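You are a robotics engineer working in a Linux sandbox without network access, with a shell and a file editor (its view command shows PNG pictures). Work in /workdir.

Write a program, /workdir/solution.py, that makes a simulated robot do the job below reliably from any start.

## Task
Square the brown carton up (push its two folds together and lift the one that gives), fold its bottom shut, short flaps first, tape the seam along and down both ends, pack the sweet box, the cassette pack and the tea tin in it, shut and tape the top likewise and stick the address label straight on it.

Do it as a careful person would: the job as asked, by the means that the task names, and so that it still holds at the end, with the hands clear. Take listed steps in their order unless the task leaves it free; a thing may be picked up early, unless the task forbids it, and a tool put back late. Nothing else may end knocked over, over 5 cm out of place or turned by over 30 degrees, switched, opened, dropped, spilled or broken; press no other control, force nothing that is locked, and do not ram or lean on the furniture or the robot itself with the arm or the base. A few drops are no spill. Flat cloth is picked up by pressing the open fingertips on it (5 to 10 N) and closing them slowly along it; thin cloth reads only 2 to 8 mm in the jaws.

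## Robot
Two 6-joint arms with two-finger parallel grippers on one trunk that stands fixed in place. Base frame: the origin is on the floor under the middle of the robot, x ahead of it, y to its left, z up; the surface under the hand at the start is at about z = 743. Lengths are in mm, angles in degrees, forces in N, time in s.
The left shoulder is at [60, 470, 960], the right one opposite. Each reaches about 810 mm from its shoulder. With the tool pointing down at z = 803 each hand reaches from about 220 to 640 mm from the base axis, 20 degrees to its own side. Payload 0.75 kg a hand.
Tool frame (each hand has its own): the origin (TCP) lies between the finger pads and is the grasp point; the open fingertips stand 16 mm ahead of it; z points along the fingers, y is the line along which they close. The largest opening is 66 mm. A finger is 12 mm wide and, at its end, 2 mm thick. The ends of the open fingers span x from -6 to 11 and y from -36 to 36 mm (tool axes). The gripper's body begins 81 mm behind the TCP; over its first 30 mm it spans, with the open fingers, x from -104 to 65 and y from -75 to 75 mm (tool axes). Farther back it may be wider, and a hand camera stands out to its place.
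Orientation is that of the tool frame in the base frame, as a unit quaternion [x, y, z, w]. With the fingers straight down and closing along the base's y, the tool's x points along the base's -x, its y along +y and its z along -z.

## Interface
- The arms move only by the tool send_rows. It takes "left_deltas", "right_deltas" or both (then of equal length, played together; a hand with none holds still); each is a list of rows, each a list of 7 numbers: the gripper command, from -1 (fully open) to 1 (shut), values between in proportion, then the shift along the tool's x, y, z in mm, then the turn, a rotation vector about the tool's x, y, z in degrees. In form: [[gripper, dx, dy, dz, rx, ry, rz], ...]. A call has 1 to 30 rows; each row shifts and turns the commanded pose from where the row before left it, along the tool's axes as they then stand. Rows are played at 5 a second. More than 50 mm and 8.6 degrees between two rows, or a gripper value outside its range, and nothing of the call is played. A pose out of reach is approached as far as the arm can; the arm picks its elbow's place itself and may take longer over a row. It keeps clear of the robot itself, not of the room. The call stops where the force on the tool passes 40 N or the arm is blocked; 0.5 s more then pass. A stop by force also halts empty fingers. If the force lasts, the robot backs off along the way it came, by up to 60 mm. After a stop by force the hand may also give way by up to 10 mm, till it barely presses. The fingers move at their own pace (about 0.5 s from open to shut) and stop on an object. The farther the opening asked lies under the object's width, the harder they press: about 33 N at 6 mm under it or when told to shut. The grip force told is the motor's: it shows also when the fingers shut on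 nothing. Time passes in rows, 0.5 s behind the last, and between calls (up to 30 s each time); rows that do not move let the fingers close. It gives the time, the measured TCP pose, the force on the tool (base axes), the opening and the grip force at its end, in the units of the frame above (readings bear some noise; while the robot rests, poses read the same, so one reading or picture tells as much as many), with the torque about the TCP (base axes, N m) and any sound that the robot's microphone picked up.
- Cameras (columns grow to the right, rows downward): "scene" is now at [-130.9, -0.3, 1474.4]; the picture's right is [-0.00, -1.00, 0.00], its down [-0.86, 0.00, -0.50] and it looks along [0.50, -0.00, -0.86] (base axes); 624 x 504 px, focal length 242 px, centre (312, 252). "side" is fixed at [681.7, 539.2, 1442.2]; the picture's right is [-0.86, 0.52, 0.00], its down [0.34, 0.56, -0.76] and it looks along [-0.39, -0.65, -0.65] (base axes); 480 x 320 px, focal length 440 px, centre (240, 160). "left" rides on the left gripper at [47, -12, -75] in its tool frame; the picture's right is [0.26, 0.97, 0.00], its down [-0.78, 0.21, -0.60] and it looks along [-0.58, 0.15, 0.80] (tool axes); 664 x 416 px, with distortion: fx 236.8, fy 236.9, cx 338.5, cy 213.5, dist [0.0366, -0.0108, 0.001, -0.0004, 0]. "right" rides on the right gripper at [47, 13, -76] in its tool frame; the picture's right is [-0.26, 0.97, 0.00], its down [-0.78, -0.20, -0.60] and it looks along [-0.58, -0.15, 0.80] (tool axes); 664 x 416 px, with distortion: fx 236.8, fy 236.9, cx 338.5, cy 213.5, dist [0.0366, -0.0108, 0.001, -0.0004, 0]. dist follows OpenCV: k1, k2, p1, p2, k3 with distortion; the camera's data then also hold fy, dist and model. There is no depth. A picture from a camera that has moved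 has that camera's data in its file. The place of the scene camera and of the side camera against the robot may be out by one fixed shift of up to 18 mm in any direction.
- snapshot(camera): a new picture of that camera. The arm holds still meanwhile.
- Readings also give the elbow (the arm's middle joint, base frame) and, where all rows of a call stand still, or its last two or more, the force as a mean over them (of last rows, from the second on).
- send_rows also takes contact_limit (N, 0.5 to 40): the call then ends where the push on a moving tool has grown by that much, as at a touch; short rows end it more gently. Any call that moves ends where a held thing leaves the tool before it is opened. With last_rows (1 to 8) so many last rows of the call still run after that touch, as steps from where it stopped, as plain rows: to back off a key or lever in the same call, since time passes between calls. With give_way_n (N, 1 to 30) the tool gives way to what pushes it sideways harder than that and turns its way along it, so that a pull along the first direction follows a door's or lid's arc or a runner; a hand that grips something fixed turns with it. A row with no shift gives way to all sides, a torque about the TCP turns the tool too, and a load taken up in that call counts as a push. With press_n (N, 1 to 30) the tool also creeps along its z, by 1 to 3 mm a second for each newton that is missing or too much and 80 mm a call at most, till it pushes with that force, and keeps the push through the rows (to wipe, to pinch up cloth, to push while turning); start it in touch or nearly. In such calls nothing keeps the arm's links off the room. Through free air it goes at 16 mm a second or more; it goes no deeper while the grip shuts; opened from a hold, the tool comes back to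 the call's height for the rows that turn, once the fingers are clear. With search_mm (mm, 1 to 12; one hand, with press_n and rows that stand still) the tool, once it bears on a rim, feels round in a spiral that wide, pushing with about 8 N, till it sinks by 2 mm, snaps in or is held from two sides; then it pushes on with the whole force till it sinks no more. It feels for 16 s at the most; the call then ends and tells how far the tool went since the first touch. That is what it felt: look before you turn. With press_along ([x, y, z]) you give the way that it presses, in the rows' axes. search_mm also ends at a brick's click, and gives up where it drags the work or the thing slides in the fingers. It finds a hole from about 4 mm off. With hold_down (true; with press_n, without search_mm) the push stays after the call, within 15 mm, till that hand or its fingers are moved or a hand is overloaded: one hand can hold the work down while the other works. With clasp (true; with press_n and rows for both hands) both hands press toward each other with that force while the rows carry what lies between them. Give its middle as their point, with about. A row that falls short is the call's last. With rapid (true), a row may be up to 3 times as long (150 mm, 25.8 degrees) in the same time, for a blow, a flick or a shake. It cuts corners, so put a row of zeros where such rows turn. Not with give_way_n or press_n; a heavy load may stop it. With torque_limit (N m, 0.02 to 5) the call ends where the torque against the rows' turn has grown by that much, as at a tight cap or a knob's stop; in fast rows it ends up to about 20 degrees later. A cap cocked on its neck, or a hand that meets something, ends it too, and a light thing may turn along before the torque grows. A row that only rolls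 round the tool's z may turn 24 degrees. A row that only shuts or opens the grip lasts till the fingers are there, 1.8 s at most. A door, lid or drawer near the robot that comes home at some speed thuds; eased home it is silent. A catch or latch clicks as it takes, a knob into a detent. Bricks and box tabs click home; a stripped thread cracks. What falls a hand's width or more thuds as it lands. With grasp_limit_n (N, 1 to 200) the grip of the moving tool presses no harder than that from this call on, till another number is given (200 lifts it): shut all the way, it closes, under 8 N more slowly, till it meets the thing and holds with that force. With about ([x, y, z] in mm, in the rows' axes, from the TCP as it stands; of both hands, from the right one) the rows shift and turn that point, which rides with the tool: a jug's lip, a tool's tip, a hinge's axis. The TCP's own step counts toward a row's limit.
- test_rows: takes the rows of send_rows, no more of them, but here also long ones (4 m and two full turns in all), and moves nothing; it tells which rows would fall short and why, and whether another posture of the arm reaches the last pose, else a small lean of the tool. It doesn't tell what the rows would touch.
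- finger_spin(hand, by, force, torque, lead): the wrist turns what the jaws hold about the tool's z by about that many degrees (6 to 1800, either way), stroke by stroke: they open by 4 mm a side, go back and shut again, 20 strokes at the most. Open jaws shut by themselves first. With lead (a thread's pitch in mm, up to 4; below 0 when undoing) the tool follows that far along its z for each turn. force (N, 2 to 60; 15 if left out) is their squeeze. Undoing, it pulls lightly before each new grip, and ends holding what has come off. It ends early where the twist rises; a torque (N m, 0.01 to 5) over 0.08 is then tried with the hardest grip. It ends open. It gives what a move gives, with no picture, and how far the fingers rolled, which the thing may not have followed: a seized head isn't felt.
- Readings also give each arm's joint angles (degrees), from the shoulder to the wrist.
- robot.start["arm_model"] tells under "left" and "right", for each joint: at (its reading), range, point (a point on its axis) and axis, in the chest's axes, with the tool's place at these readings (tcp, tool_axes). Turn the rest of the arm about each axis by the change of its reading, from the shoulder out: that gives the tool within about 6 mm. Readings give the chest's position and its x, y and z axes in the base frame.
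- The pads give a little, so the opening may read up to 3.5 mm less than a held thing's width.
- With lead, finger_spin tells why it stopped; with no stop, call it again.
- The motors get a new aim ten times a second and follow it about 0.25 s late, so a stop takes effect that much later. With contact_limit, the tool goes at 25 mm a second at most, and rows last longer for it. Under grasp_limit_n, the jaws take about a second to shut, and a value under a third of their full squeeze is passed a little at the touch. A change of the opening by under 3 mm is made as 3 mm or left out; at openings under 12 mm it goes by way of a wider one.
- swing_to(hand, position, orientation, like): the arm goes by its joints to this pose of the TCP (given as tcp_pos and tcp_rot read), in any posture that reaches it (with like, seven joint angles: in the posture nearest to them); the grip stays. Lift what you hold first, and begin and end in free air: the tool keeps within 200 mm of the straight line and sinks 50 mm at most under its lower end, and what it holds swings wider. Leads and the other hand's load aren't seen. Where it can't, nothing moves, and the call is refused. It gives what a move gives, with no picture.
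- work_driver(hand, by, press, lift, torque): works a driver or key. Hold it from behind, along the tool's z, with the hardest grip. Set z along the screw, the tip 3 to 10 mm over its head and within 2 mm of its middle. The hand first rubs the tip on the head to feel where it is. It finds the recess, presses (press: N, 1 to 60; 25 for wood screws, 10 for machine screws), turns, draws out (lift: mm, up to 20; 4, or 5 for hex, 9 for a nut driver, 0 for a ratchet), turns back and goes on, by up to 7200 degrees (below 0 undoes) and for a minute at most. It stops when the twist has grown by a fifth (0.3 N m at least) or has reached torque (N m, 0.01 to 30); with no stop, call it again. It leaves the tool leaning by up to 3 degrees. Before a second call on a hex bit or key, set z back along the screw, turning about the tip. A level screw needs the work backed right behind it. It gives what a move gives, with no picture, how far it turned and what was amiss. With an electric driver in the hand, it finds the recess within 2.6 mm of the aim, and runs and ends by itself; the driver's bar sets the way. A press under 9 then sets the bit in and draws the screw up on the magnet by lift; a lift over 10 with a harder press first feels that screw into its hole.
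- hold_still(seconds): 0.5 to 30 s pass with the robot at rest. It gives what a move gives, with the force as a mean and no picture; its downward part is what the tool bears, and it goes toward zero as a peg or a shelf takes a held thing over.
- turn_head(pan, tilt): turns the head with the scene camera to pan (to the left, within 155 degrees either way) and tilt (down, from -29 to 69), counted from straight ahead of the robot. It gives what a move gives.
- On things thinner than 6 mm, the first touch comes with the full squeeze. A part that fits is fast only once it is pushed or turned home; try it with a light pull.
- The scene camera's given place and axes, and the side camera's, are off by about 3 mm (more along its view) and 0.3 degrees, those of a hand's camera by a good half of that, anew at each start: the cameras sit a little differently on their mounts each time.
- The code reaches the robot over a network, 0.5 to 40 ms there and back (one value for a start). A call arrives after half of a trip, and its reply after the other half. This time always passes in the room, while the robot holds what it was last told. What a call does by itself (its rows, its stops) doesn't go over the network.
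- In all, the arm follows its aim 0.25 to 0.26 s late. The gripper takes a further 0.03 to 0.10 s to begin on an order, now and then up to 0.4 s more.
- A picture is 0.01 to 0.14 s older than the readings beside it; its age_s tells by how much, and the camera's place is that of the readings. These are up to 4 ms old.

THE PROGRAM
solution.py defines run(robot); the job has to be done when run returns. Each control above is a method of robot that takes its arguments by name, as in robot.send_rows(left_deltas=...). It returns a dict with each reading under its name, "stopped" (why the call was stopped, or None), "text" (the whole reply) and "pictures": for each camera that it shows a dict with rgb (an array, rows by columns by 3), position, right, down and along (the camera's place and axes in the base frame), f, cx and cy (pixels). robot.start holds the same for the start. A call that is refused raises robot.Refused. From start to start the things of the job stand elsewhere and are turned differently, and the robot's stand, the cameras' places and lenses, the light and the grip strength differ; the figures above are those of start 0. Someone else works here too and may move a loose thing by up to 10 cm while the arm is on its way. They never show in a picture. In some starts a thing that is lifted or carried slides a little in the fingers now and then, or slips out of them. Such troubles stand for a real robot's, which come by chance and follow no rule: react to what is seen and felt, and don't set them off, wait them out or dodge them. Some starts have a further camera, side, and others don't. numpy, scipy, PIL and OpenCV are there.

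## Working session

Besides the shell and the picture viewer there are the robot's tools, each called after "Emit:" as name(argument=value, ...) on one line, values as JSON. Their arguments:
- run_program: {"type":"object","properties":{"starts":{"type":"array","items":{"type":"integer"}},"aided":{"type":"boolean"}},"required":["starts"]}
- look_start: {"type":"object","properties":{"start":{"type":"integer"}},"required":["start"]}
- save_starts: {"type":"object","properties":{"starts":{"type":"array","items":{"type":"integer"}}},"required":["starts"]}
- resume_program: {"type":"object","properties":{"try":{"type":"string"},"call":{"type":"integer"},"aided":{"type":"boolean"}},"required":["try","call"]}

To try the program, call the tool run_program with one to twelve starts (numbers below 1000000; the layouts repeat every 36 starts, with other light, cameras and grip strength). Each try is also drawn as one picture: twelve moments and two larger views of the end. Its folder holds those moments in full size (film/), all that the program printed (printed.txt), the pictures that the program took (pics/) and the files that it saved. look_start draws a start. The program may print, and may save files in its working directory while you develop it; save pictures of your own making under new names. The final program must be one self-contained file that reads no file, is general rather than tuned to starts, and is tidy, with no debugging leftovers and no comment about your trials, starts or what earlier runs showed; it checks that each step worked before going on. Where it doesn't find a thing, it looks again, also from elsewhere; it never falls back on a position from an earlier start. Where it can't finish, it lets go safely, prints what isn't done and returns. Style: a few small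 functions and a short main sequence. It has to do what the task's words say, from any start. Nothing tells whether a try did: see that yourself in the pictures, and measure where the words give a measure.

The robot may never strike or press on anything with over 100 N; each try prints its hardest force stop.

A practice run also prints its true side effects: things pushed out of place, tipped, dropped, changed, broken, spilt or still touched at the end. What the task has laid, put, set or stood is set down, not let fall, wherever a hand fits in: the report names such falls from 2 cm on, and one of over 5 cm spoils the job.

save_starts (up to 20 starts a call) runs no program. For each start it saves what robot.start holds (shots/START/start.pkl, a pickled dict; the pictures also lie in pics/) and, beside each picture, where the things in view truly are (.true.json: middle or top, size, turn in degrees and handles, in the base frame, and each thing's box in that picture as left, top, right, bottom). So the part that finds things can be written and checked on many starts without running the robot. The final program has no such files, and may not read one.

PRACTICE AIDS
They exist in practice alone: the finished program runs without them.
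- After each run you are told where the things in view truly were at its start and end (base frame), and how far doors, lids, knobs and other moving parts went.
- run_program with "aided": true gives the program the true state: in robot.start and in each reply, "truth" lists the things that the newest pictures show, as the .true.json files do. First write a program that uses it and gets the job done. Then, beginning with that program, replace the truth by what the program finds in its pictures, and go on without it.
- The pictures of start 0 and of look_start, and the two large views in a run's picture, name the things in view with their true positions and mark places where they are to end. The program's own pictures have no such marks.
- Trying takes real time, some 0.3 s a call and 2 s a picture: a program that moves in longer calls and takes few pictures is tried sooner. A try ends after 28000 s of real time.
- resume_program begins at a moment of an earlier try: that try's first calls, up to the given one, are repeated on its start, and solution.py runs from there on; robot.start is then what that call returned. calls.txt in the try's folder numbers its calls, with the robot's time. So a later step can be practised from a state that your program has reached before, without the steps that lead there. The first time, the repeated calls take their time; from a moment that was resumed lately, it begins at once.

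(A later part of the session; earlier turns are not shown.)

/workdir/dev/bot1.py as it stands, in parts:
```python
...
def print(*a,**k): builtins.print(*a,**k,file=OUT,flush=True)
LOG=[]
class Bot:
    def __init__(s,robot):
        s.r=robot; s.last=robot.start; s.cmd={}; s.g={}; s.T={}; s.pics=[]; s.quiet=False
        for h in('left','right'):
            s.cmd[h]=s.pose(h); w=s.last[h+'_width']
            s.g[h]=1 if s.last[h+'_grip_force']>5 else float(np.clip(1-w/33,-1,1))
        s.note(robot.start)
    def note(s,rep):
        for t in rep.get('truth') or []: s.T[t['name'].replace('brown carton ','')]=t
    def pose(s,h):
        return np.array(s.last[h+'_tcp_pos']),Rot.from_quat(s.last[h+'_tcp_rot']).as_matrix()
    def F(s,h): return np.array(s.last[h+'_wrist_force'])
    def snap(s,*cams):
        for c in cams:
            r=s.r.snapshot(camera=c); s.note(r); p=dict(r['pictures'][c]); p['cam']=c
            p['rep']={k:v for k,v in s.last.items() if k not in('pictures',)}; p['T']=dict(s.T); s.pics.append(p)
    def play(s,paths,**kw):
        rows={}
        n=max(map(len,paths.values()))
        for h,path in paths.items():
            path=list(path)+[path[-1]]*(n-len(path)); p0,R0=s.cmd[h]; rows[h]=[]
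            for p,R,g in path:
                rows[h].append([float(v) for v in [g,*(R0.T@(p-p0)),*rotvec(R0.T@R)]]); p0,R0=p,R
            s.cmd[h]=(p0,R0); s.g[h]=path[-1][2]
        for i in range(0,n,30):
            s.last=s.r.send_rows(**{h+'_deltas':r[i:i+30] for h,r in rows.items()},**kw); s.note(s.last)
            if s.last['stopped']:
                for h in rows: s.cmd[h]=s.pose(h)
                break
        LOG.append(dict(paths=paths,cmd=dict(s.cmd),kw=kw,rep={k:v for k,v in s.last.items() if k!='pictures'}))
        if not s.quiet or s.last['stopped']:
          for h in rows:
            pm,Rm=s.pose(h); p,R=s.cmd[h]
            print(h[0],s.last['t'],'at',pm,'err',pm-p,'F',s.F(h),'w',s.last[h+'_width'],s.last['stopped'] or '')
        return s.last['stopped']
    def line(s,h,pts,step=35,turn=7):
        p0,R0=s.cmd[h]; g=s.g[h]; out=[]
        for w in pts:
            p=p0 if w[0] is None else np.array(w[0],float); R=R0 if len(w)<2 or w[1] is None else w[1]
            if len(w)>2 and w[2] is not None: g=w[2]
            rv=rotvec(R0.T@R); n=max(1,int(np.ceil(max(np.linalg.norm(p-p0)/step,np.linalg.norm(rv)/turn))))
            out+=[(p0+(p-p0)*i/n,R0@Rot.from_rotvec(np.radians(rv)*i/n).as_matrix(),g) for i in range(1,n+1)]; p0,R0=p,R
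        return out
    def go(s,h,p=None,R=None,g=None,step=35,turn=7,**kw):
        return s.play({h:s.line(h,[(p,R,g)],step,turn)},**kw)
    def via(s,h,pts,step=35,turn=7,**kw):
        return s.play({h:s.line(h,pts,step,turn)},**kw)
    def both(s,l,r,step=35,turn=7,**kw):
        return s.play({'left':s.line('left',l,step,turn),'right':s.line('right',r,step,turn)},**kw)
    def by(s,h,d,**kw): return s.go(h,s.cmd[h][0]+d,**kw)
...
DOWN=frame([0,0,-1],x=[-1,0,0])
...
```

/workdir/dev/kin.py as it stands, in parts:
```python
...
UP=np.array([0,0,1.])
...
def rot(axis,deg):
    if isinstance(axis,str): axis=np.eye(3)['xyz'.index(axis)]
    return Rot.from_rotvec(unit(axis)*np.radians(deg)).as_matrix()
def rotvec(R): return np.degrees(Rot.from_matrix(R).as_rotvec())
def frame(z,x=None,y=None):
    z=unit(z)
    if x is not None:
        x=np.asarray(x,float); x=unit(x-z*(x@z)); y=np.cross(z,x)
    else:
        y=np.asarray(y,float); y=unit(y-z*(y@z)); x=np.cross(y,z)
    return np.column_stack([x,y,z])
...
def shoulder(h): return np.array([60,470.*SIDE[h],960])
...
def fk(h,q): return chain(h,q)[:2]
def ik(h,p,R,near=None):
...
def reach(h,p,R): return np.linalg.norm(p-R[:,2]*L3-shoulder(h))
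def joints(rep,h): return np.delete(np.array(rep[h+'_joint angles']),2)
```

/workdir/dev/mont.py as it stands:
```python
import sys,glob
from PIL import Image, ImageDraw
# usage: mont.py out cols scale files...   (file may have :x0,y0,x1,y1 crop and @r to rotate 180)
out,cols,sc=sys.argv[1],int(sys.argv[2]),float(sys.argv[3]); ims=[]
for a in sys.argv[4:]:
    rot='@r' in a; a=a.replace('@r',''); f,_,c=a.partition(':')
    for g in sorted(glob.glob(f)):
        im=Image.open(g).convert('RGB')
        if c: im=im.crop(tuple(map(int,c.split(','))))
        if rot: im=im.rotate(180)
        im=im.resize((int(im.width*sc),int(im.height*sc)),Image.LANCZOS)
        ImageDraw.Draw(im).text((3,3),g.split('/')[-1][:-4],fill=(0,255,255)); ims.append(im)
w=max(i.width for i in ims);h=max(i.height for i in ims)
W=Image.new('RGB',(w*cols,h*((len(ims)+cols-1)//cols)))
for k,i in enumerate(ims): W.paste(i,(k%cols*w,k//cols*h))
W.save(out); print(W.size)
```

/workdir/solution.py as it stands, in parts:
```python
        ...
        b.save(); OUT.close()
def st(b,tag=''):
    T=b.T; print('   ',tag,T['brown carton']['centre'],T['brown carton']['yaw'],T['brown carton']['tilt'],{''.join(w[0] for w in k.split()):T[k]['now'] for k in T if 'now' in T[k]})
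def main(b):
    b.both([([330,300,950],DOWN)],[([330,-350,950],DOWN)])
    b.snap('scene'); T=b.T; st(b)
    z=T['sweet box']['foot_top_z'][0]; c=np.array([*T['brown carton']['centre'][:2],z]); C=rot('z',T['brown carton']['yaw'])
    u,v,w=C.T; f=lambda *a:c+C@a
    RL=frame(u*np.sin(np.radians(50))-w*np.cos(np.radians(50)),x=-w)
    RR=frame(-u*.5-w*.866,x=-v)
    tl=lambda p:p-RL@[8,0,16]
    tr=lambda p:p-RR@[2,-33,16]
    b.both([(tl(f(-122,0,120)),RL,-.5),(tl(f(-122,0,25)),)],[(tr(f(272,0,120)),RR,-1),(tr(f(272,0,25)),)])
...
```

```bash
cd /workdir && R=$(ls -d runs/* | tail -1); cat $R/out.txt | tr -d "'"; python3 dev/mont.py v/a.png 4 0.75 $(ls $R/pics/*.png | tail -n +6 | head -16)
```

```text
l 2.6 at [331.  299.9 948.7] err [ 1.  -0.1 -1.3] F [ 3.8 -2.1  0.6] w 65.9 
r 2.6 at [ 329.9 -347.3  947. ] err [-0.1  2.7 -3. ] F [4.2 2.7 0.8] w 65.9 
     [380.0, 9.0, 745.0] -91.0 0 {fbf: 0.0, lbf: 0.0, bbf: 0.0, lw: 2.0, bw: 178.0, ltf: 0.0, ftf: 0.0, btf: 0.0}
l 6.8 at [380.2 139.8 788.1] err [-2.1  1.7  3.7] F [-3.2  2.4  3.1] w 50.0 
r 6.8 at [ 380.6 -238.6  805.8] err [3.  3.8 7.4] F [ 2.  -0.5  3. ] w 65.9 
l 7.5 at [381.  139.1 773.3] err [-1.3  1.   3.9] F [-3.7  3.6  3.6] w 50.0 
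r 7.5 at [ 380.9 -238.5  791.5] err [3.3 3.9 8.1] F [ 1.1 -0.8  1.9] w 65.9 
l 8.3 at [381.  139.4 768.6] err [-1.3  1.3  4.2] F [-3.4  2.9  3. ] w 49.8 
r 8.3 at [ 380.5 -238.3  786.1] err [2.9 4.1 7.7] F [ 0.4 -0.6  1.4] w 65.9 
l 9.0 at [383.4 137.7 767.7] err [ 1.1 -0.4  8.3] F [-5.7  2.1  9.4] w 49.4 
r 9.0 at [ 380.8 -238.6  780.9] err [3.2 3.8 7.5] F [0.2 0.  2. ] w 65.9 
l 9.8 at [385.4 135.8 767.2] err [ 3.1 -2.3 12.8] F [-6.3  1.9 14.8] w 49.3 
r 9.8 at [ 380.5 -238.6  775.7] err [2.9 3.8 7.3] F [ 0.9 -1.2  2.2] w 65.9 
l 10.5 at [387.6 132.9 766.9] err [ 5.3 -5.2 17.5] F [-6.   0.  17.1] w 49.6 
r 10.5 at [ 380.4 -238.8  770.5] err [2.8 3.6 7.1] F [ 0.7 -1.   2.3] w 65.9 
     [380.0, 9.0, 745.0] -91.0 0 {fbf: 0.0, lbf: 0.0, bbf: 0.0, lw: 2.0, bw: 178.0, ltf: 0.0, ftf: 0.0, btf: 0.0, rw: 2.0, rtf: -0.0}
l 11.4 at [388.4 131.6 767.3] err [ 6.3 -0.5 10.9] F [-2.6  3.1 11.5] w 50.3 
r 11.4 at [ 380.  -239.6  770.6] err [2.4 2.8 0.2] F [3.6 1.3 2.3] w 65.0 
r 12.1 at [ 374.5 -232.6  770.5] err [-3.3 -0.2 -2.9] F [-2.6 -1.8 -0.5] w 65.9 
     [380.0, 9.0, 745.0] -91.0 0 {fbf: 0.0, lbf: 0.0, bbf: 0.0, lw: 2.0, bw: 178.0, ltf: 0.0, ftf: 0.0, btf: 0.0, rw: 2.0, rtf: -0.0}
r 12.9 at [ 373.7 -226.8  771.9] err [-4.2 -0.4 -1.5] F [-1.9 -1.8 -0.5] w 65.9 
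     [380.0, 16.0, 745.0] -91.0 0 {fbf: 0.0, lbf: 0.0, bbf: 0.0, lw: 2.0, bw: 178.0, ltf: 0.0, ftf: 0.0, btf: 0.0, rw: 2.0, rtf: -0.0}
r 13.6 at [ 374.1 -220.4  773.8] err [-3.9  0.   0.4] F [-2.5 -2.4 -0.1] w 65.9 
     [381.0, 23.0, 745.0] -91.0 0 {fbf: 0.0, lbf: 0.0, bbf: 0.0, lw: 2.0, bw: 178.0, ltf: 0.0, ftf: 0.0, btf: 0.0, rw: 2.0, rtf: -0.0}
r 14.4 at [ 375.1 -214.5  775.4] err [-3.  -0.1  2. ] F [-1.9 -2.4  1.6] w 65.9 
     [381.0, 29.0, 745.0] -91.0 0 {fbf: 0.0, lbf: 0.0, bbf: 0.0, lw: 2.0, bw: 178.0, ltf: 0.0, ftf: 0.0, btf: 0.0, rw: 2.0, rtf: -0.0}
     [381.0, 29.0, 745.0] -91.0 0 {fbf: 0.0, lbf: 0.0, bbf: 0.0, lw: 2.0, bw: 178.0, ltf: 0.0, ftf: 0.0, btf: 0.0, rw: 2.0, rtf: -0.0, rbf: -0.0}
r 16.4 at [ 373.4 -213.2  810.6] err [ -4.8  -1.7 -10. ] F [-0.3 -0.9 -3.3] w 65.9 
     [381.0, 29.0, 745.0] -91.0 0 {fbf: 0.0, lbf: 0.0, bbf: 0.0, lw: 2.0, bw: 178.0, ltf: 0.0, ftf: 0.0, btf: 0.0, rw: 2.0, rtf: -0.0, rbf: -0.0}
     [381.0, 29.0, 745.0] -91.0 0 {fbf: 0.0, lbf: 0.0, bbf: 0.0, lw: 2.0, bw: 178.0, ltf: 0.0, ftf: 0.0, btf: 0.0, rw: 2.0, rtf: -0.0, rbf: -0.0}
r 19.9 at [379.6 -85.8 916.1] err [-0.8 -1.4  4.7] F [-4.  -3.8 -0.1] w 65.9 
     [381.0, 29.0, 745.0] -91.0 0 {fbf: 0.0, lbf: 0.0, bbf: 0.0, lw: 2.0, bw: 178.0, ltf: 0.0, ftf: 0.0, btf: 0.0, rw: 2.0, rtf: -0.0, rbf: -0.0}
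     [381.0, 29.0, 745.0] -91.0 0 {fbf: 0.0, lbf: 0.0, bbf: 0.0, lw: 2.0, bw: 178.0, ltf: 0.0, ftf: 0.0, btf: 0.0, rw: 2.0, rtf: -0.0, rbf: -0.0}
r 21.1 at [ 379.3 -171.9  905.1] err [ 0.5  2.5 -6.3] F [ 4.1  3.  -2.1] w 65.9 
    free [381.0, 29.0, 745.0] -91.0 0 {fbf: 0.0, lbf: 0.0, bbf: 0.0, lw: 2.0, bw: 178.0, ltf: 0.0, ftf: 0.0, btf: 0.0, rw: 2.0, rtf: -0.0, rbf: -0.0}
    10s [381.0, 29.0, 745.0] -91.0 0 {fbf: 0.0, lbf: 0.0, bbf: 0.0, lw: 2.0, bw: 178.0, ltf: 0.0, ftf: 0.0, btf: 0.0, rw: 2.0, rtf: -0.0, rbf: -0.0}
r 34.5 at [380.4 -63.  914.4] err [-0.4 -2.6  5.1] F [-4.  -3.2 -0.5] w 65.9 
    100 [381.0, 29.0, 745.0] -91.0 0 {fbf: 0.0, lbf: 0.0, bbf: 0.0, lw: 2.0, bw: 178.0, ltf: 0.0, ftf: 0.0, btf: 0.0, rw: 2.0, rtf: -0.0, rbf: -0.0}
r 35.9 at [ 379.9 -172.8  904.9] err [ 1.1  1.6 -6.5] F [ 4.3  2.4 -2.1] w 65.9 
    free [381.0, 29.0, 745.0] -91.0 0 {fbf: 0.0, lbf: 0.0, bbf: 0.0, lw: 2.0, bw: 178.0, ltf: 0.0, ftf: 0.0, btf: 0.0, rw: 2.0, rtf: -0.0, rbf: -0.0}
    10s [381.0, 29.0, 745.0] -91.0 0 {fbf: 0.0, lbf: 0.0, bbf: 0.0, lw: 2.0, bw: 178.0, ltf: 0.0, ftf: 0.0, btf: 0.0, rw: 2.0, rtf: -0.0, rbf: -0.0}
r 49.6 at [379.6 -40.  908. ] err [-1.6 -3.   5. ] F [-3.6 -4.7 -0.1] w 65.9 
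    110 [381.0, 29.0, 745.0] -91.0 0 {fbf: 0.0, lbf: 0.0, bbf: 0.0, lw: 2.0, bw: 178.0, ltf: 0.0, ftf: 0.0, btf: 0.0, rw: 2.0, rtf: -0.0, rbf: -0.0}
r 51.0 at [ 378.8 -171.7  904.8] err [ 0.   2.7 -6.6] F [ 3.5  3.1 -1.8] w 65.9 
    free [381.0, 29.0, 745.0] -91.0 0 {fbf: 0.0, lbf: 0.0, bbf: 0.0, lw: 2.0, bw: 178.0, ltf: 0.0, ftf: 0.0, btf: 0.0, rw: 2.0, rtf: -0.0, rbf: -0.0}
    10s [381.0, 29.0, 745.0] -91.0 0 {fbf: 0.0, lbf: 0.0, bbf: 0.0, lw: 2.0, bw: 178.0, ltf: 0.0, ftf: 0.0, btf: 0.0, rw: 2.0, rtf: -0.0, rbf: -0.0}
r 65.0 at [381.3 -17.1 897.8] err [-0.3 -2.2  4.9] F [-5.  -5.1  0.3] w 65.9 
    120 [381.0, 29.0, 745.0] -91.0 0 {fbf: 0.0, lbf: 0.0, bbf: 0.0, lw: 2.0, bw: 178.0, ltf: 0.0, ftf: 0.0, btf: 0.0, rw: 2.0, rtf: -0.0, rbf: -0.0}
r 66.6 at [ 379.2 -173.   904.3] err [ 0.4  1.4 -7.1] F [ 3.6  3.5 -1.3] w 65.9 
    free [381.0, 29.0, 745.0] -91.0 0 {fbf: 0.0, lbf: 0.0, bbf: 0.0, lw: 2.0, bw: 178.0, ltf: 0.0, ftf: 0.0, btf: 0.0, rw: 2.0, rtf: -0.0, rbf: -0.0}
l 68.0 at [383.8 170.7 846.2] err [  1.   -1.4 -10.2] F [ 4.8 -1.8 -3.2] w 50.0 
    free [381.0, 29.0, 745.0] -91.0 0 {fbf: 0.0, lbf: 0.0, bbf: 0.0, lw: 2.0, bw: 178.0, ltf: 0.0, ftf: 0.0, btf: 0.0, rw: 2.0, rtf: -0.0, rbf: -0.0}
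(1992, 1248)
```

View /workdir/v/a.png

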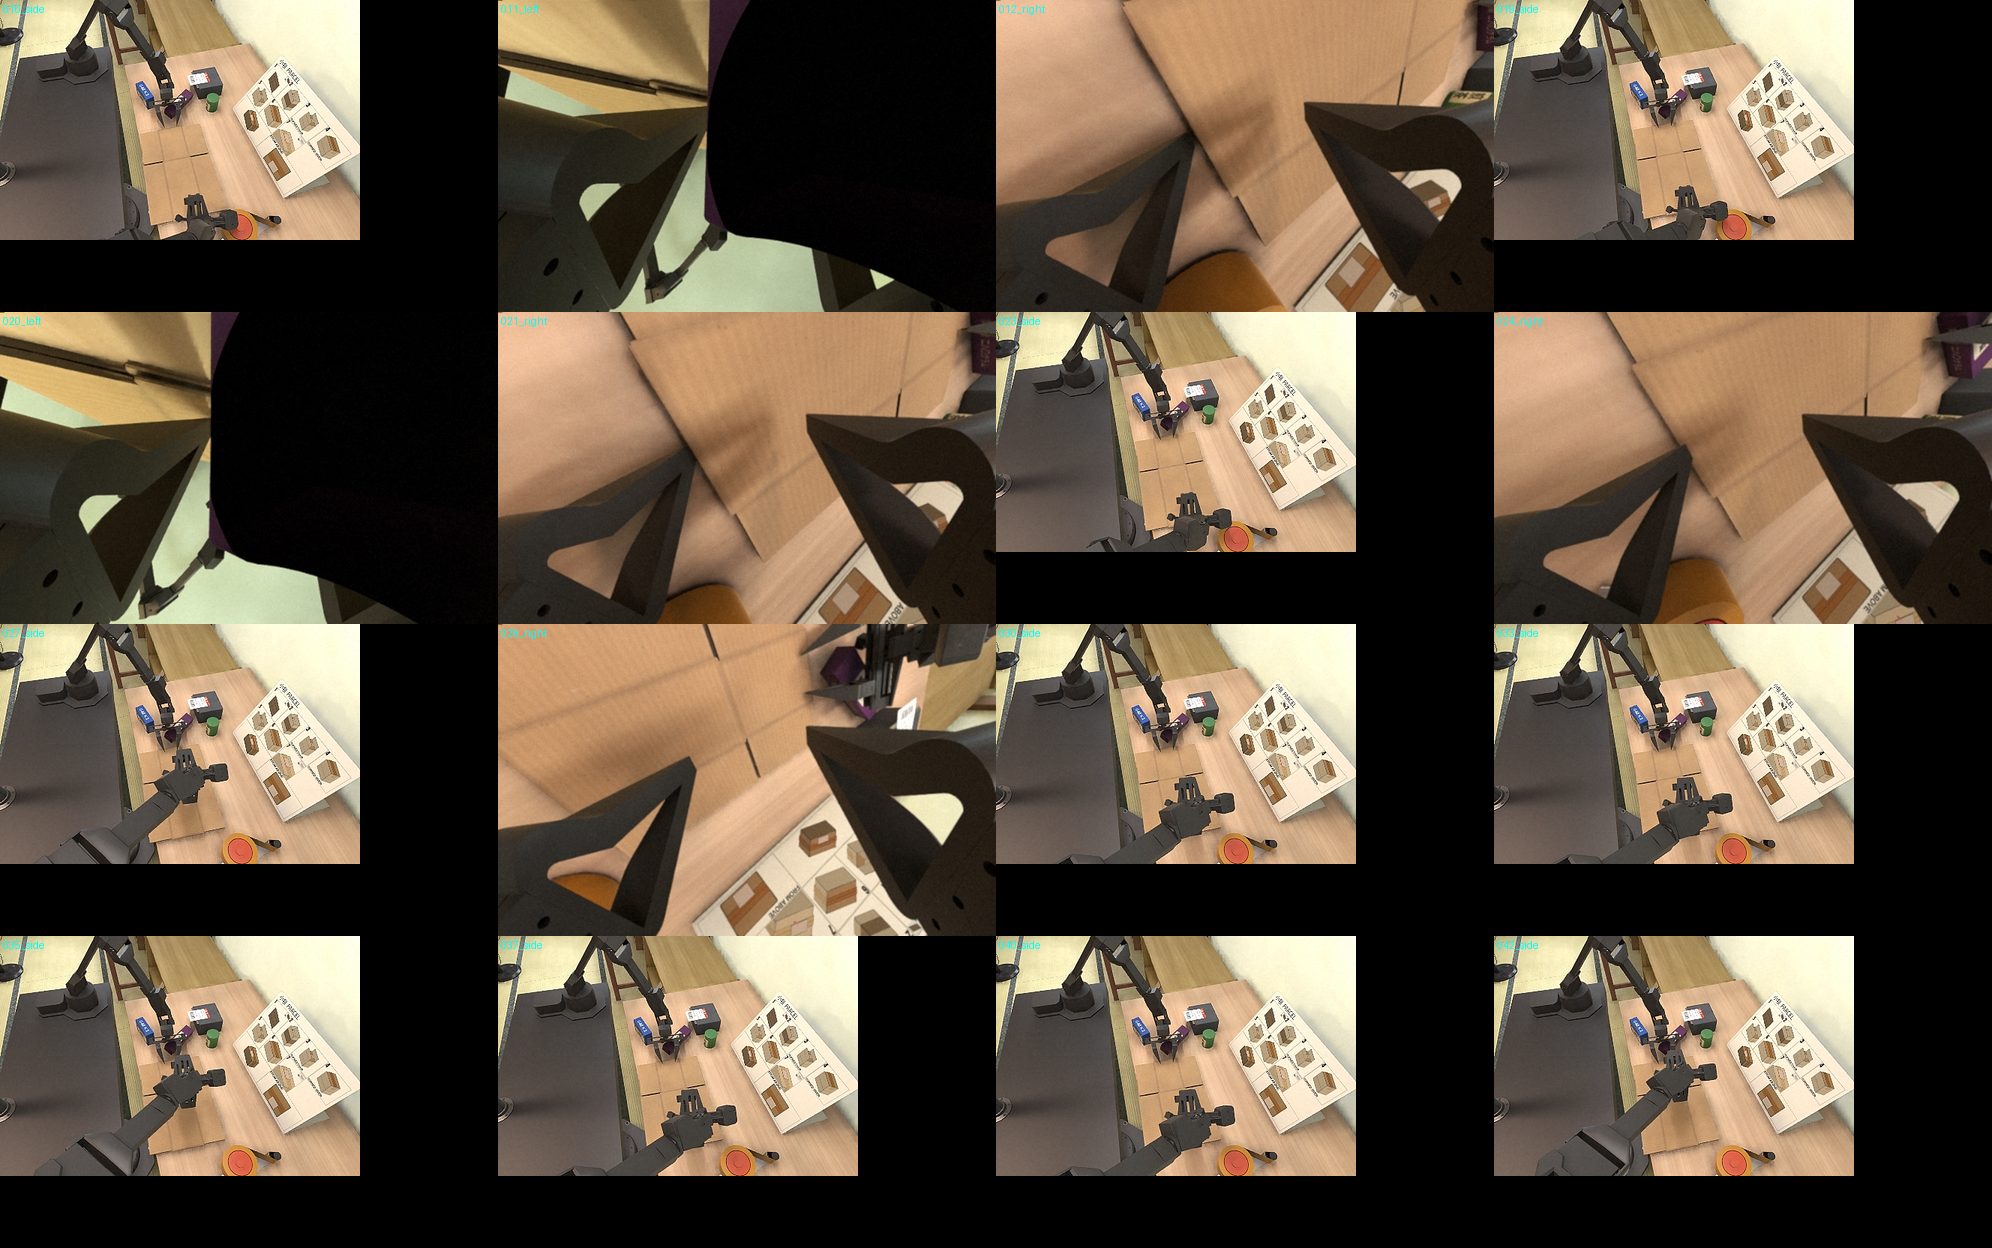

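```bash
cd /workdir && python3 - <<'EOF'
s=open('dev/bot1.py').read()
a=s.index("    def play(s,paths"); e=s.index("    def line(s,h")
s=s[:a]+'''    def play(s,paths,learn=False,**kw):
        n=max(map(len,paths.values())); Q={}
        for h,path in paths.items():
            path=list(path)+[path[-1]]*(n-len(path)); Q[h]=[np.r_[s.qc[h],s.g[h]]]
            for p,R,g in path:
                q=ik(h,p,R,s.q[h]); s.dir[h]=np.clip(s.dir[h]+(q-s.q[h])/.1,-1,1); s.q[h]=q
                if reach(h,p,R)>602: print('REACH',h,p)
                Q[h].append(np.r_[q+LAG*s.dir[h]+s.bias[h],g])
            s.cmd[h]=path[-1][:2]; s.g[h]=path[-1][2]; s.qc[h]=Q[h][-1][:6]
        rows={h:[] for h in Q}
        for i in range(n):
            k=1
            for h in Q:
                (p0,R0),(p1,R1)=fk(h,Q[h][i]),fk(h,Q[h][i+1])
                k=max(k,int(np.ceil(max(np.linalg.norm(p1-p0)/47,np.linalg.norm(rotvec(R0.T@R1))/8))))
            for h in Q:
                P=[fk(h,Q[h][i]+(Q[h][i+1]-Q[h][i])*j/k) for j in range(k+1)]
                rows[h]+=[[float(v) for v in [Q[h][i+1][6],*(R0.T@(p1-p0)),*rotvec(R0.T@R1)]] for (p0,R0),(p1,R1) in zip(P,P[1:])]
        for i in range(0,len(rows[h]),30):
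            s.last=s.r.send_rows(**{h+'_deltas':r[i:i+30] for h,r in rows.items()},**kw); s.note(s.last)
            if s.last['stopped']:
                for h in rows: s.sync(h)
                break
        LOG.append(dict(q=dict(s.q),qc=dict(s.qc),dir=dict(s.dir),hands=list(Q),learn=learn,rep={k:v for k,v in s.last.items() if k!='pictures'}))
        for h in rows:
            pm,Rm=s.pose(h); p,R=s.cmd[h]
            if learn and not s.last['stopped']: s.bias[h]=s.bias[h]+.8*(s.q[h]-joints(s.last,h))
            if not s.quiet or s.last['stopped']: print(h[0],s.last['t'],pm.round(),'e',pm-p,'F',s.F(h).round(),'w',s.last[h+'_width'],s.last['stopped'] or '')
        return s.last['stopped']
    def sync(s,h):
        s.cmd[h]=s.pose(h); s.q[h]=ik(h,*s.cmd[h],joints(s.last,h)); s.qc[h]=s.q[h]; s.dir[h]=np.zeros(6)
'''+s[e:]
s=s.replace("s.quiet=False","s.quiet=False; s.q={}; s.qc={}; s.dir={}; s.bias={}").replace("s.cmd[h]=s.pose(h); w=s.last","s.sync(h); s.bias[h]=np.zeros(6); w=s.last").replace("LOG=[]","LOG=[]; LAG=np.array([.1,.95,.42,.2,.22,.2])")
s+='''
def st(b,tag=''):
    T=b.T; c=T['brown carton']; print('   ',tag,c['centre'],c['yaw'],c['tilt'],' '.join(''.join(w[0] for w in k.split())+'=%d'%T[k]['now'] for k in T if 'now' in T[k] and (abs(T[k]['now'])>1) and k not in('back wall','right wall')))
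def topgrip(h,p,yaw):
    d=p-shoulder(h); az=np.degrees(np.arctan2(d[1],d[0])); yaw=az+(yaw-az+90)%180-90
    return rot('z',yaw)@DOWN
def shift(b,h,name,xy,yaw):
    t=b.T[name]; p=np.array([*t['centre'][:2],t['foot_top_z'][1]-12]); R=topgrip(h,p,t['yaw']); p2=np.array([*xy,p[2]]); R2=topgrip(h,p2,yaw)
    b.go(h,p+UP*110,R,-1,learn=True); b.go(h,p+UP*40,learn=True); b.go(h,p,step=15); b.go(h,g=1)
    b.via(h,[(p+UP*110,),(p2+UP*110,R2),(p2+UP*20,)],learn=True); b.go(h,p2,step=10); b.go(h,g=-1); b.go(h,p2+UP*120)
'''
open('dev/bot1.py','w').write(s)
EOF
cat > dev/e_sq.py <<'EOF'
def main(b):
    b.quiet=True
    b.both([([330,300,950],DOWN)],[([330,-350,950],DOWN)],learn=True)
    b.snap('scene'); T=b.T; st(b)
    shift(b,'left','sweet box',[440,420],0); shift(b,'left','cassette pack',[300,400],90)
    z=T['sweet box']['foot_top_z'][0]; c=np.array([*T['brown carton']['centre'][:2],z]); C=rot('z',T['brown carton']['yaw'])
    u,v,w=C.T; f=lambda *a:c+C@a
    RL=frame(u-w,x=-v)
    RR=frame(-u*.5-w*.866,x=-v)
    tl=lambda p:p-RL@[2,0,16]
    tr=lambda p:p-RR@[2,-33,16]
    b.both([(tl(f(-118,0,120)),RL,1),(tl(f(-118,0,25)),)],[(tr(f(272,0,120)),RR,-1),(tr(f(272,0,25)),)],learn=True)
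    b.quiet=False
    for zz in(5,-5):
        b.both([(tl(f(-118,0,zz)),)],[(tr(f(272,0,zz)),)])
    for uu in(256,250,244):
        b.go('right',tr(f(uu,0,-1))); st(b)
    b.snap('side','left','right')
    arc=lambda a,r=134:tr(f(110+r*np.cos(np.radians(a))+0*np.sin(np.radians(a)),0,r*np.sin(np.radians(a))))
    b.via('right',[(arc(a),) for a in range(2,21,3)]); st(b)
    b.via('right',[(arc(a),) for a in range(25,91,5)]); st(b)
    b.snap('side','left','right'); st(b)
    for a in(100,110):
        b.via('right',[(arc(90)+u*90,)]);  st(b,'free')
        b.note(b.r.hold_still(seconds=10)); st(b,'10s')
        b.via('right',[(arc(90),),(arc(a),)],step=12); st(b,a)
    b.via('right',[(arc(90)+u*90,)]); st(b,'free')
    b.by('left',-u*40+w*100); b.snap('side','scene'); st(b,'free')
EOF
./mk dev/e_sq.py; cat > last <<'EOF'
#!/bin/bash
# last [cols scale] : print out.txt of the newest run, montage of its pictures
cd /workdir; R=$(ls -dt runs/* | head -1); echo $R; cat $R/out.txt | tr -d "'" | tr -s ' '; cat $R/printed.txt | tail -15
python3 dev/mont.py v/a.png ${1:-3} ${2:-0.8} $(ls $R/pics/*.png | grep -v '/000_' | tail -n +${3:-1} | head -${4:-12})
EOF
chmod +x last
```

```text
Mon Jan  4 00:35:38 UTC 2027
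```

Emit:
run_program(starts=[11], aided=true)

```text
start 11: the program ran to its end; ended at 72 s after 42 calls; force stops 2, the hardest at 42 N; side effects: carton right is still touched; picture: runs/006_start11/film.png
truly, at the start (base frame, mm): brown carton middle [380.0, 9.0, 745.0], turned -91.0 degrees; sweet box middle [442.0, 231.0, 761.0], turned -141.0 degrees; brown carton inside top [333.0, 9.0, 821.0], turned -91.0 degrees; cassette pack middle [306.0, 297.0, 778.0], turned -71.0 degrees; tea tin middle [585.0, 190.0, 778.0], turned 13.0 degrees; address label middle [552.0, 307.0, 818.0], turned -89.0 degrees; brown carton front bottom flap middle [289.0, 10.0, 745.0], turned to 0.0 degrees (shut 90.0, open 0.0); label feeder middle [590.0, 308.0, 780.0], turned -89.0 degrees; brown carton left bottom flap middle [293.0, 45.0, 751.0], turned to 0.0 degrees (shut 90.0, open 0.0); brown carton back bottom flap middle [287.0, -140.0, 754.0], turned to 0.0 degrees (shut 90.0, open 0.0); brown carton left wall middle [381.0, 44.0, 751.0], turned to 2.0 degrees (shut 90.0, open 0.0); brown carton back wall middle [378.0, -141.0, 754.0], turned to 178.0 degrees (shut 90.0, open 0.0); brown carton left top flap middle [468.0, 43.0, 751.0], turned to 0.0 degrees (shut 90.0, open 0.0); brown carton front top flap middle [472.0, 8.0, 745.0], turned to 0.0 degrees (shut 90.0, open 0.0); brown carton back top flap middle [470.0, -142.0, 754.0], turned to 0.0 degrees (shut 90.0, open 0.0)
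truly, at the end (base frame, mm): brown carton middle [395.0, 31.0, 789.0], turned -93.0 degrees; sweet box middle [436.0, 419.0, 761.0], turned 179.0 degrees; brown carton inside top [350.0, 64.0, 859.0], turned -93.0 degrees; cassette pack middle [300.0, 399.0, 778.0], turned -90.0 degrees; tea tin middle [585.0, 190.0, 778.0], turned 13.0 degrees; address label middle [552.0, 307.0, 818.0], turned -89.0 degrees; brown carton right wall middle [385.0, -138.0, 866.0], turned to 2.2 degrees (shut 90.0, open 0.0); brown carton back wall middle [387.0, -103.0, 858.0], turned to 177.8 degrees (shut 90.0, open 0.0); brown carton right bottom flap middle [298.0, -132.0, 866.0], turned to -0.0 degrees (shut 90.0, open 0.0); brown carton right top flap middle [472.0, -143.0, 866.0], turned to -0.0 degrees (shut 90.0, open 0.0); brown carton back bottom flap middle [296.0, -97.0, 858.0], turned to 0.0 degrees (shut 90.0, open 0.0); brown carton back top flap middle [478.0, -108.0, 858.0], turned to 0.0 degrees (shut 90.0, open 0.0); brown carton left wall middle [397.0, 65.0, 781.0], turned to 2.2 degrees (shut 90.0, open 0.0); brown carton left bottom flap middle [310.0, 71.0, 781.0], turned to 0.0 degrees (shut 90.0, open 0.0); brown carton left top flap middle [484.0, 60.0, 781.0], turned to 0.0 degrees (shut 90.0, open 0.0); brown carton front bottom flap middle [304.0, 36.0, 789.0], turned to -0.0 degrees (shut 90.0, open 0.0)
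truly, parts that move: brown carton front bottom flap turns from 90 (shut) to 0 (open) degrees: 0 at the start, 0 to 0 on the way, -0 at the end; brown carton left bottom flap turns from 90 (shut) to 0 (open) degrees: 0 at the start, 0 to 0 on the way, 0 at the end; brown carton back bottom flap turns from 90 (shut) to 0 (open) degrees: 0 at the start, 0 to 0 on the way, 0 at the end; brown carton left wall turns from 90 (shut) to 0 (open) degrees: 2 at the start, 2 to 2.2 on the way, 2.2 at the end; brown carton back wall turns from 90 (shut) to 0 (open) degrees: 178 at the start, 177.8 to 178 on the way, 177.8 at the end; brown carton left top flap turns from 90 (shut) to 0 (open) degrees: 0 at the start, 0 to 0 on the way, 0 at the end; brown carton front top flap turns from 90 (shut) to 0 (open) degrees: 0 at the start, 0 to 0 on the way, -0 at the end; brown carton back top flap turns from 90 (shut) to 0 (open) degrees: 0 at the start, 0 to 0 on the way, 0 at the end
```

```bash
cd /workdir && ./last 3 0.7
```

```text
runs/006_start11
 [380.0, 9.0, 745.0] -91.0 0 lw=2
l 31.4 [386. 139. 759.] e [ 1.2 0.5 -0.7] F [-3. 2. 2.] w 0.0 
r 31.4 [ 374. -243. 778.] e [-3.8 -0.8 -0.8] F [-2. -2. 2.] w 65.9 
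l 32.2 [386. 138. 753.] e [ 1.7 -0.2 4. ] F [-8. 9. 13.] w 0.0 
r 32.2 [ 374. -243. 770.] e [-3.5 -0.2 1.9] F [-8. -7. 13.] w 65.8 
r 33.0 [ 378. -230. 772.] e [-0.2 -3.2 0.1] F [-4. -7. 2.] w 65.9 
 [381.0, 13.0, 745.0] -91.0 0 lw=2
r 33.7 [ 379. -226. 771.] e [ 0.7 -5.3 -1. ] F [-4. -8. 3.] w 65.9 
 [383.0, 14.0, 745.0] -91.0 0 lw=2
r 34.5 [ 378. -218. 772.] e [ 0.2 -4. -0.3] F [-4. -7. 2.] w 65.9 
 [383.0, 14.0, 748.0] -91.0 2 lw=2
r 36.6 [ 378. -208. 819.] e [-0. -1.7 -0.5] F [-1. -3. -4.] w 65.9 
 [383.0, 15.0, 764.0] -92.0 10 lw=2
r 40.0 [400. -99. 922.] e [ 19.1 -18.5 15. ] F [ -6. -26. 16.] w 66.1 
 [388.0, 35.0, 810.0] -89.0 36 lw=2
 [388.0, 35.0, 810.0] -89.0 36 lw=2
r 41.2 [ 379. -171. 906.] e [ 0.1 -1. -0.9] F [ 5. 3. -2.] w 65.9 
 free [383.0, 23.0, 792.0] -92.0 25 lw=2
 10s [383.0, 23.0, 791.0] -92.0 25 lw=2
r 54.5 [411. -93. 932.] e [0. 0. 0.] F [ 3. -1. 4.] w 65.9 stopped in row 10 (right hand): the force on the tool passed its limit at 40 N (the readings are from after the stop); the commanded pose is now the measured one
 100 [392.0, 37.0, 813.0] -87.0 38 lw=2
r 55.6 [ 375. -170. 907.] e [-3.8 0.7 -0.2] F [ 4. 2. -0.] w 65.9 
 free [383.0, 24.0, 792.0] -92.0 25 lw=2
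 10s [383.0, 24.0, 791.0] -92.0 25 lw=2
r 68.9 [408. -85. 933.] e [0. 0. 0.] F [3. 0. 1.] w 65.9 stopped in row 12 (right hand): the force on the tool passed its limit at 42 N (the readings are from after the stop); the commanded pose is now the measured one
 110 [402.0, 45.0, 812.0] -89.0 38 lw=2
r 70.0 [ 376. -170. 907.] e [-2.9 0.3 -0.6] F [ 5. 2. -2.] w 65.9 
 free [395.0, 31.0, 789.0] -93.0 24 lw=2
l 71.4 [394. 189. 856.] e [ 8.9 10.8 6.4] F [ 4. -2. -2.] w 0.0 
 free [395.0, 31.0, 789.0] -93.0 24 lw=2
(1392, 1056)
```

View /workdir/v/a.png

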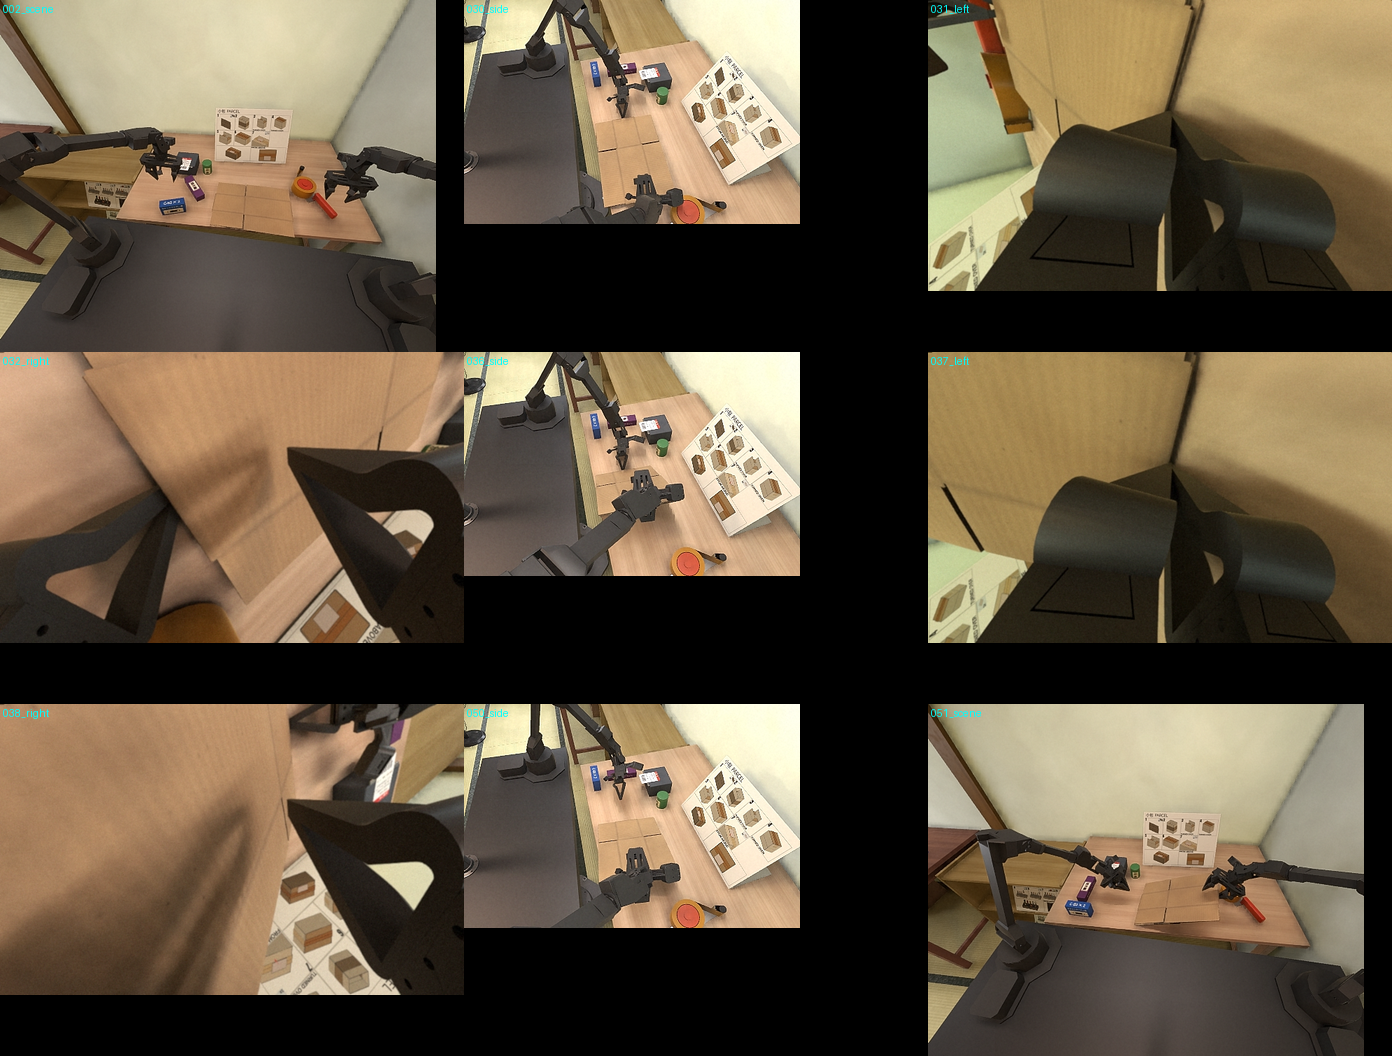

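```bash
cd /workdir && cat > dev/e_sq.py <<'EOF'
def main(b):
    b.quiet=True
    b.both([([330,300,950],DOWN)],[([330,-350,950],DOWN)],learn=True)
    b.snap('scene'); T=b.T; st(b)
    shift(b,'left','sweet box',[440,420],0); shift(b,'left','cassette pack',[300,400],90)
    z=T['sweet box']['foot_top_z'][0]; c=np.array([*T['brown carton']['centre'][:2],z]); C=rot('z',T['brown carton']['yaw'])
    u,v,w=C.T; f=lambda *a:c+C@a
    RL=frame(u-w,x=-v)
    RR=frame(-w,x=-v)
    tl=lambda p:p-RL@[2,0,16]
    tr=lambda p:p-RR@[2,-33,16]
    b.both([(tl(f(-118,0,120)),RL,1),(tl(f(-118,0,25)),)],[(tr(f(272,0,120)),RR,-1),(tr(f(272,0,25)),)],learn=True)
    b.quiet=False
    for zz in(5,-3):
        b.both([(tl(f(-118,0,zz)),)],[(tr(f(272,0,zz)),)])
    for uu in range(256,190,-6):
        if b.go('right',tr(f(uu,0,0))): break
        print(b.F('left'),T['left wall']['now'],end=''); st(b)
        if T['left wall']['now']>3 or b.F('right')[1]<-24: break
    b.snap('side','left','right')
    for zz in range(6,60,8):
        if b.go('right',tr(f(uu-zz*.2,0,zz))): break
        print(b.F('left'),T['left wall']['now'],end=''); st(b)
    b.snap('side','left','right')
EOF
./mk dev/e_sq.py
```

```text
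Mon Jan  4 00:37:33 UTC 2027
```

Emit:
run_program(starts=[11], aided=true)

```text
start 11: the program ran to its end; ended at 47 s after 45 calls; force stops 0; side effects: carton is still touched; picture: runs/007_start11/film.png
truly, at the start (base frame, mm): brown carton middle [380.0, 9.0, 745.0], turned -91.0 degrees; sweet box middle [442.0, 231.0, 761.0], turned -141.0 degrees; brown carton inside top [333.0, 9.0, 821.0], turned -91.0 degrees; cassette pack middle [306.0, 297.0, 778.0], turned -71.0 degrees; tea tin middle [585.0, 190.0, 778.0], turned 13.0 degrees; address label middle [552.0, 307.0, 818.0], turned -89.0 degrees; brown carton front bottom flap middle [289.0, 10.0, 745.0], turned to 0.0 degrees (shut 90.0, open 0.0); label feeder middle [590.0, 308.0, 780.0], turned -89.0 degrees; brown carton left bottom flap middle [293.0, 45.0, 751.0], turned to 0.0 degrees (shut 90.0, open 0.0); brown carton back bottom flap middle [287.0, -140.0, 754.0], turned to 0.0 degrees (shut 90.0, open 0.0); brown carton left wall middle [381.0, 44.0, 751.0], turned to 2.0 degrees (shut 90.0, open 0.0); brown carton back wall middle [378.0, -141.0, 754.0], turned to 178.0 degrees (shut 90.0, open 0.0); brown carton left top flap middle [468.0, 43.0, 751.0], turned to 0.0 degrees (shut 90.0, open 0.0); brown carton front top flap middle [472.0, 8.0, 745.0], turned to 0.0 degrees (shut 90.0, open 0.0); brown carton back top flap middle [470.0, -142.0, 754.0], turned to 0.0 degrees (shut 90.0, open 0.0)
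truly, at the end (base frame, mm): brown carton middle [384.0, 16.0, 748.0], turned -91.0 degrees; sweet box middle [435.0, 420.0, 761.0], turned 179.0 degrees; brown carton inside top [337.0, 14.0, 825.0], turned -91.0 degrees; cassette pack middle [299.0, 399.0, 778.0], turned -91.0 degrees; tea tin middle [585.0, 190.0, 778.0], turned 13.0 degrees; address label middle [552.0, 307.0, 818.0], turned -89.0 degrees; brown carton back wall middle [382.0, -134.0, 752.0], turned to 178.0 degrees (shut 90.0, open 0.0); brown carton left wall middle [384.0, 51.0, 756.0], turned to 2.0 degrees (shut 90.0, open 0.0); brown carton back bottom flap middle [291.0, -133.0, 752.0], turned to 0.0 degrees (shut 90.0, open 0.0); brown carton back top flap middle [474.0, -135.0, 752.0], turned to 0.0 degrees (shut 90.0, open 0.0); brown carton left bottom flap middle [297.0, 52.0, 756.0], turned to 0.0 degrees (shut 90.0, open 0.0); brown carton left top flap middle [472.0, 50.0, 756.0], turned to 0.0 degrees (shut 90.0, open 0.0); brown carton front bottom flap middle [293.0, 17.0, 748.0], turned to -0.0 degrees (shut 90.0, open 0.0); brown carton front top flap middle [475.0, 15.0, 748.0], turned to -0.0 degrees (shut 90.0, open 0.0); red tape gun middle [490.0, -345.0, 772.0], turned 27.0 degrees; label feeder middle [590.0, 308.0, 780.0], turned -89.0 degrees
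truly, parts that move: brown carton front bottom flap turns from 90 (shut) to 0 (open) degrees: 0 at the start, 0 to 0 on the way, -0 at the end; brown carton left bottom flap turns from 90 (shut) to 0 (open) degrees: 0 at the start, 0 to 0 on the way, 0 at the end; brown carton back bottom flap turns from 90 (shut) to 0 (open) degrees: 0 at the start, 0 to 0 on the way, 0 at the end; brown carton left wall turns from 90 (shut) to 0 (open) degrees: 2 at the start, 2 to 2 on the way, 2 at the end; brown carton back wall turns from 90 (shut) to 0 (open) degrees: 178 at the start, 178 to 178 on the way, 178 at the end; brown carton left top flap turns from 90 (shut) to 0 (open) degrees: 0 at the start, 0 to 0 on the way, 0 at the end; brown carton front top flap turns from 90 (shut) to 0 (open) degrees: 0 at the start, 0 to 0 on the way, -0 at the end; brown carton back top flap turns from 90 (shut) to 0 (open) degrees: 0 at the start, 0 to 0 on the way, 0 at the end
```

```bash
cd /workdir && ./last 3 0.6 2
```

```text
runs/007_start11
 [380.0, 9.0, 745.0] -91.0 0 lw=2
l 32.2 [385. 140. 758.] e [ 0.7 1.2 -1.7] F [-4. 3. 2.] w 0.0 
r 32.2 [ 376. -230. 766.] e [-1.4 0.5 2.1] F [-2. -2. 8.] w 65.7 
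l 33.0 [385. 139. 753.] e [0.7 0.3 2.1] F [-6. 7. 9.] w 0.0 
r 33.0 [ 378. -228. 766.] e [0.2 1.9 9.8] F [-7. -6. 21.] w 64.7 
r 33.7 [ 383. -217. 766.] e [ 4.7 -3.3 7. ] F [ -5. -10. 14.] w 64.3 
[-7.2 5.6 8.5] 2.0 [384.0, 16.0, 748.0] -90.0 2 lw=2
r 34.5 [ 383. -216. 766.] e [ 5.1 -7.9 7.1] F [-10. -18. 20.] w 62.4 
[-6.9 6.4 9. ] 2.0 [384.0, 16.0, 748.0] -90.0 2 lw=2
r 35.3 [ 385. -207. 766.] e [ 6.7 -5. 7.4] F [ -4. -10. 14.] w 64.3 
[-6.6 8.7 9.7] 2.0 [384.0, 16.0, 748.0] -90.0 2 lw=2
r 36.1 [ 385. -204. 766.] e [ 7. -8.5 7.2] F [ -8. -17. 18.] w 62.6 
[-6.7 6.9 8.5] 2.0 [384.0, 16.0, 748.0] -90.0 2 lw=2
r 36.8 [ 387. -195. 767.] e [ 8.2 -5.3 7.6] F [ -3. -11. 14.] w 64.1 
[-7.3 8. 9.3] 2.0 [384.0, 16.0, 748.0] -90.0 2 lw=2
r 37.6 [ 387. -193. 767.] e [ 8.6 -9.4 7.6] F [ -8. -18. 18.] w 62.4 
[-6.6 8.3 10.3] 2.0 [384.0, 16.0, 748.0] -90.0 2 lw=2
r 38.3 [ 388. -183. 767.] e [ 8.8 -4.6 7.9] F [-2. -9. 12.] w 64.5 
[-8.4 6.8 12.2] 2.0 [384.0, 16.0, 748.0] -90.0 2 lw=2
r 39.1 [ 388. -181. 767.] e [ 9. -9.3 7.9] F [ -6. -16. 18.] w 62.6 
[-6.6 8.5 8.8] 2.0 [384.0, 16.0, 748.0] -90.0 2 lw=2
r 39.8 [ 388. -171. 767.] e [ 9.2 -5. 8.1] F [ -2. -10. 12.] w 64.4 
[-7.5 7. 10.3] 2.0 [384.0, 16.0, 748.0] -90.0 2 lw=2
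r 40.5 [ 388. -169. 767.] e [ 9.3 -9. 8.3] F [ -7. -18. 18.] w 62.7 
[-7. 7.8 9.9] 2.0 [384.0, 16.0, 748.0] -90.0 2 lw=2
r 41.3 [ 389. -158. 767.] e [ 9.5 -4.2 8.3] F [ -3. -10. 12.] w 64.5 
[-7.6 8.8 11.4] 2.0 [384.0, 16.0, 748.0] -90.0 2 lw=2
r 42.2 [ 383. -152. 768.] e [3.9 0.3 2.8] F [ 1. 0. -1.] w 65.9 
[-6.7 7.5 14.2] 2.0 [384.0, 16.0, 748.0] -91.0 2 lw=2
r 42.9 [ 380. -153. 770.] e [ 1.1 -1.8 -3.1] F [-0. -0. -3.] w 65.9 
[-7.7 9.2 14.3] 2.0 [384.0, 16.0, 748.0] -91.0 2 lw=2
r 43.7 [ 380. -151. 778.] e [ 1. -1.8 -3. ] F [-1. -1. -3.] w 65.9 
[-7.2 8.9 13.3] 2.0 [384.0, 16.0, 748.0] -91.0 2 lw=2
r 44.4 [ 380. -150. 786.] e [ 1. -1.8 -3.2] F [ 1. -0. -3.] w 65.9 
[-8.7 8. 13. ] 2.0 [384.0, 16.0, 748.0] -91.0 2 lw=2
r 45.2 [ 381. -149. 794.] e [ 1.5 -2.4 -3.4] F [-0. -1. -4.] w 65.9 
[-8.5 8.9 13. ] 2.0 [384.0, 16.0, 748.0] -91.0 2 lw=2
r 45.9 [ 380. -146. 801.] e [ 0.8 -1.7 -3.6] F [-1. -2. -4.] w 65.9 
[-8.4 7.6 11.7] 2.0 [384.0, 16.0, 748.0] -91.0 2 lw=2
r 46.7 [ 380. -145. 809.] e [ 1. -2.1 -3.6] F [ 0. 0. -4.] w 65.9 
[-8.3 8.2 13.2] 2.0 [384.0, 16.0, 748.0] -91.0 2 lw=2
(1194, 498)
```

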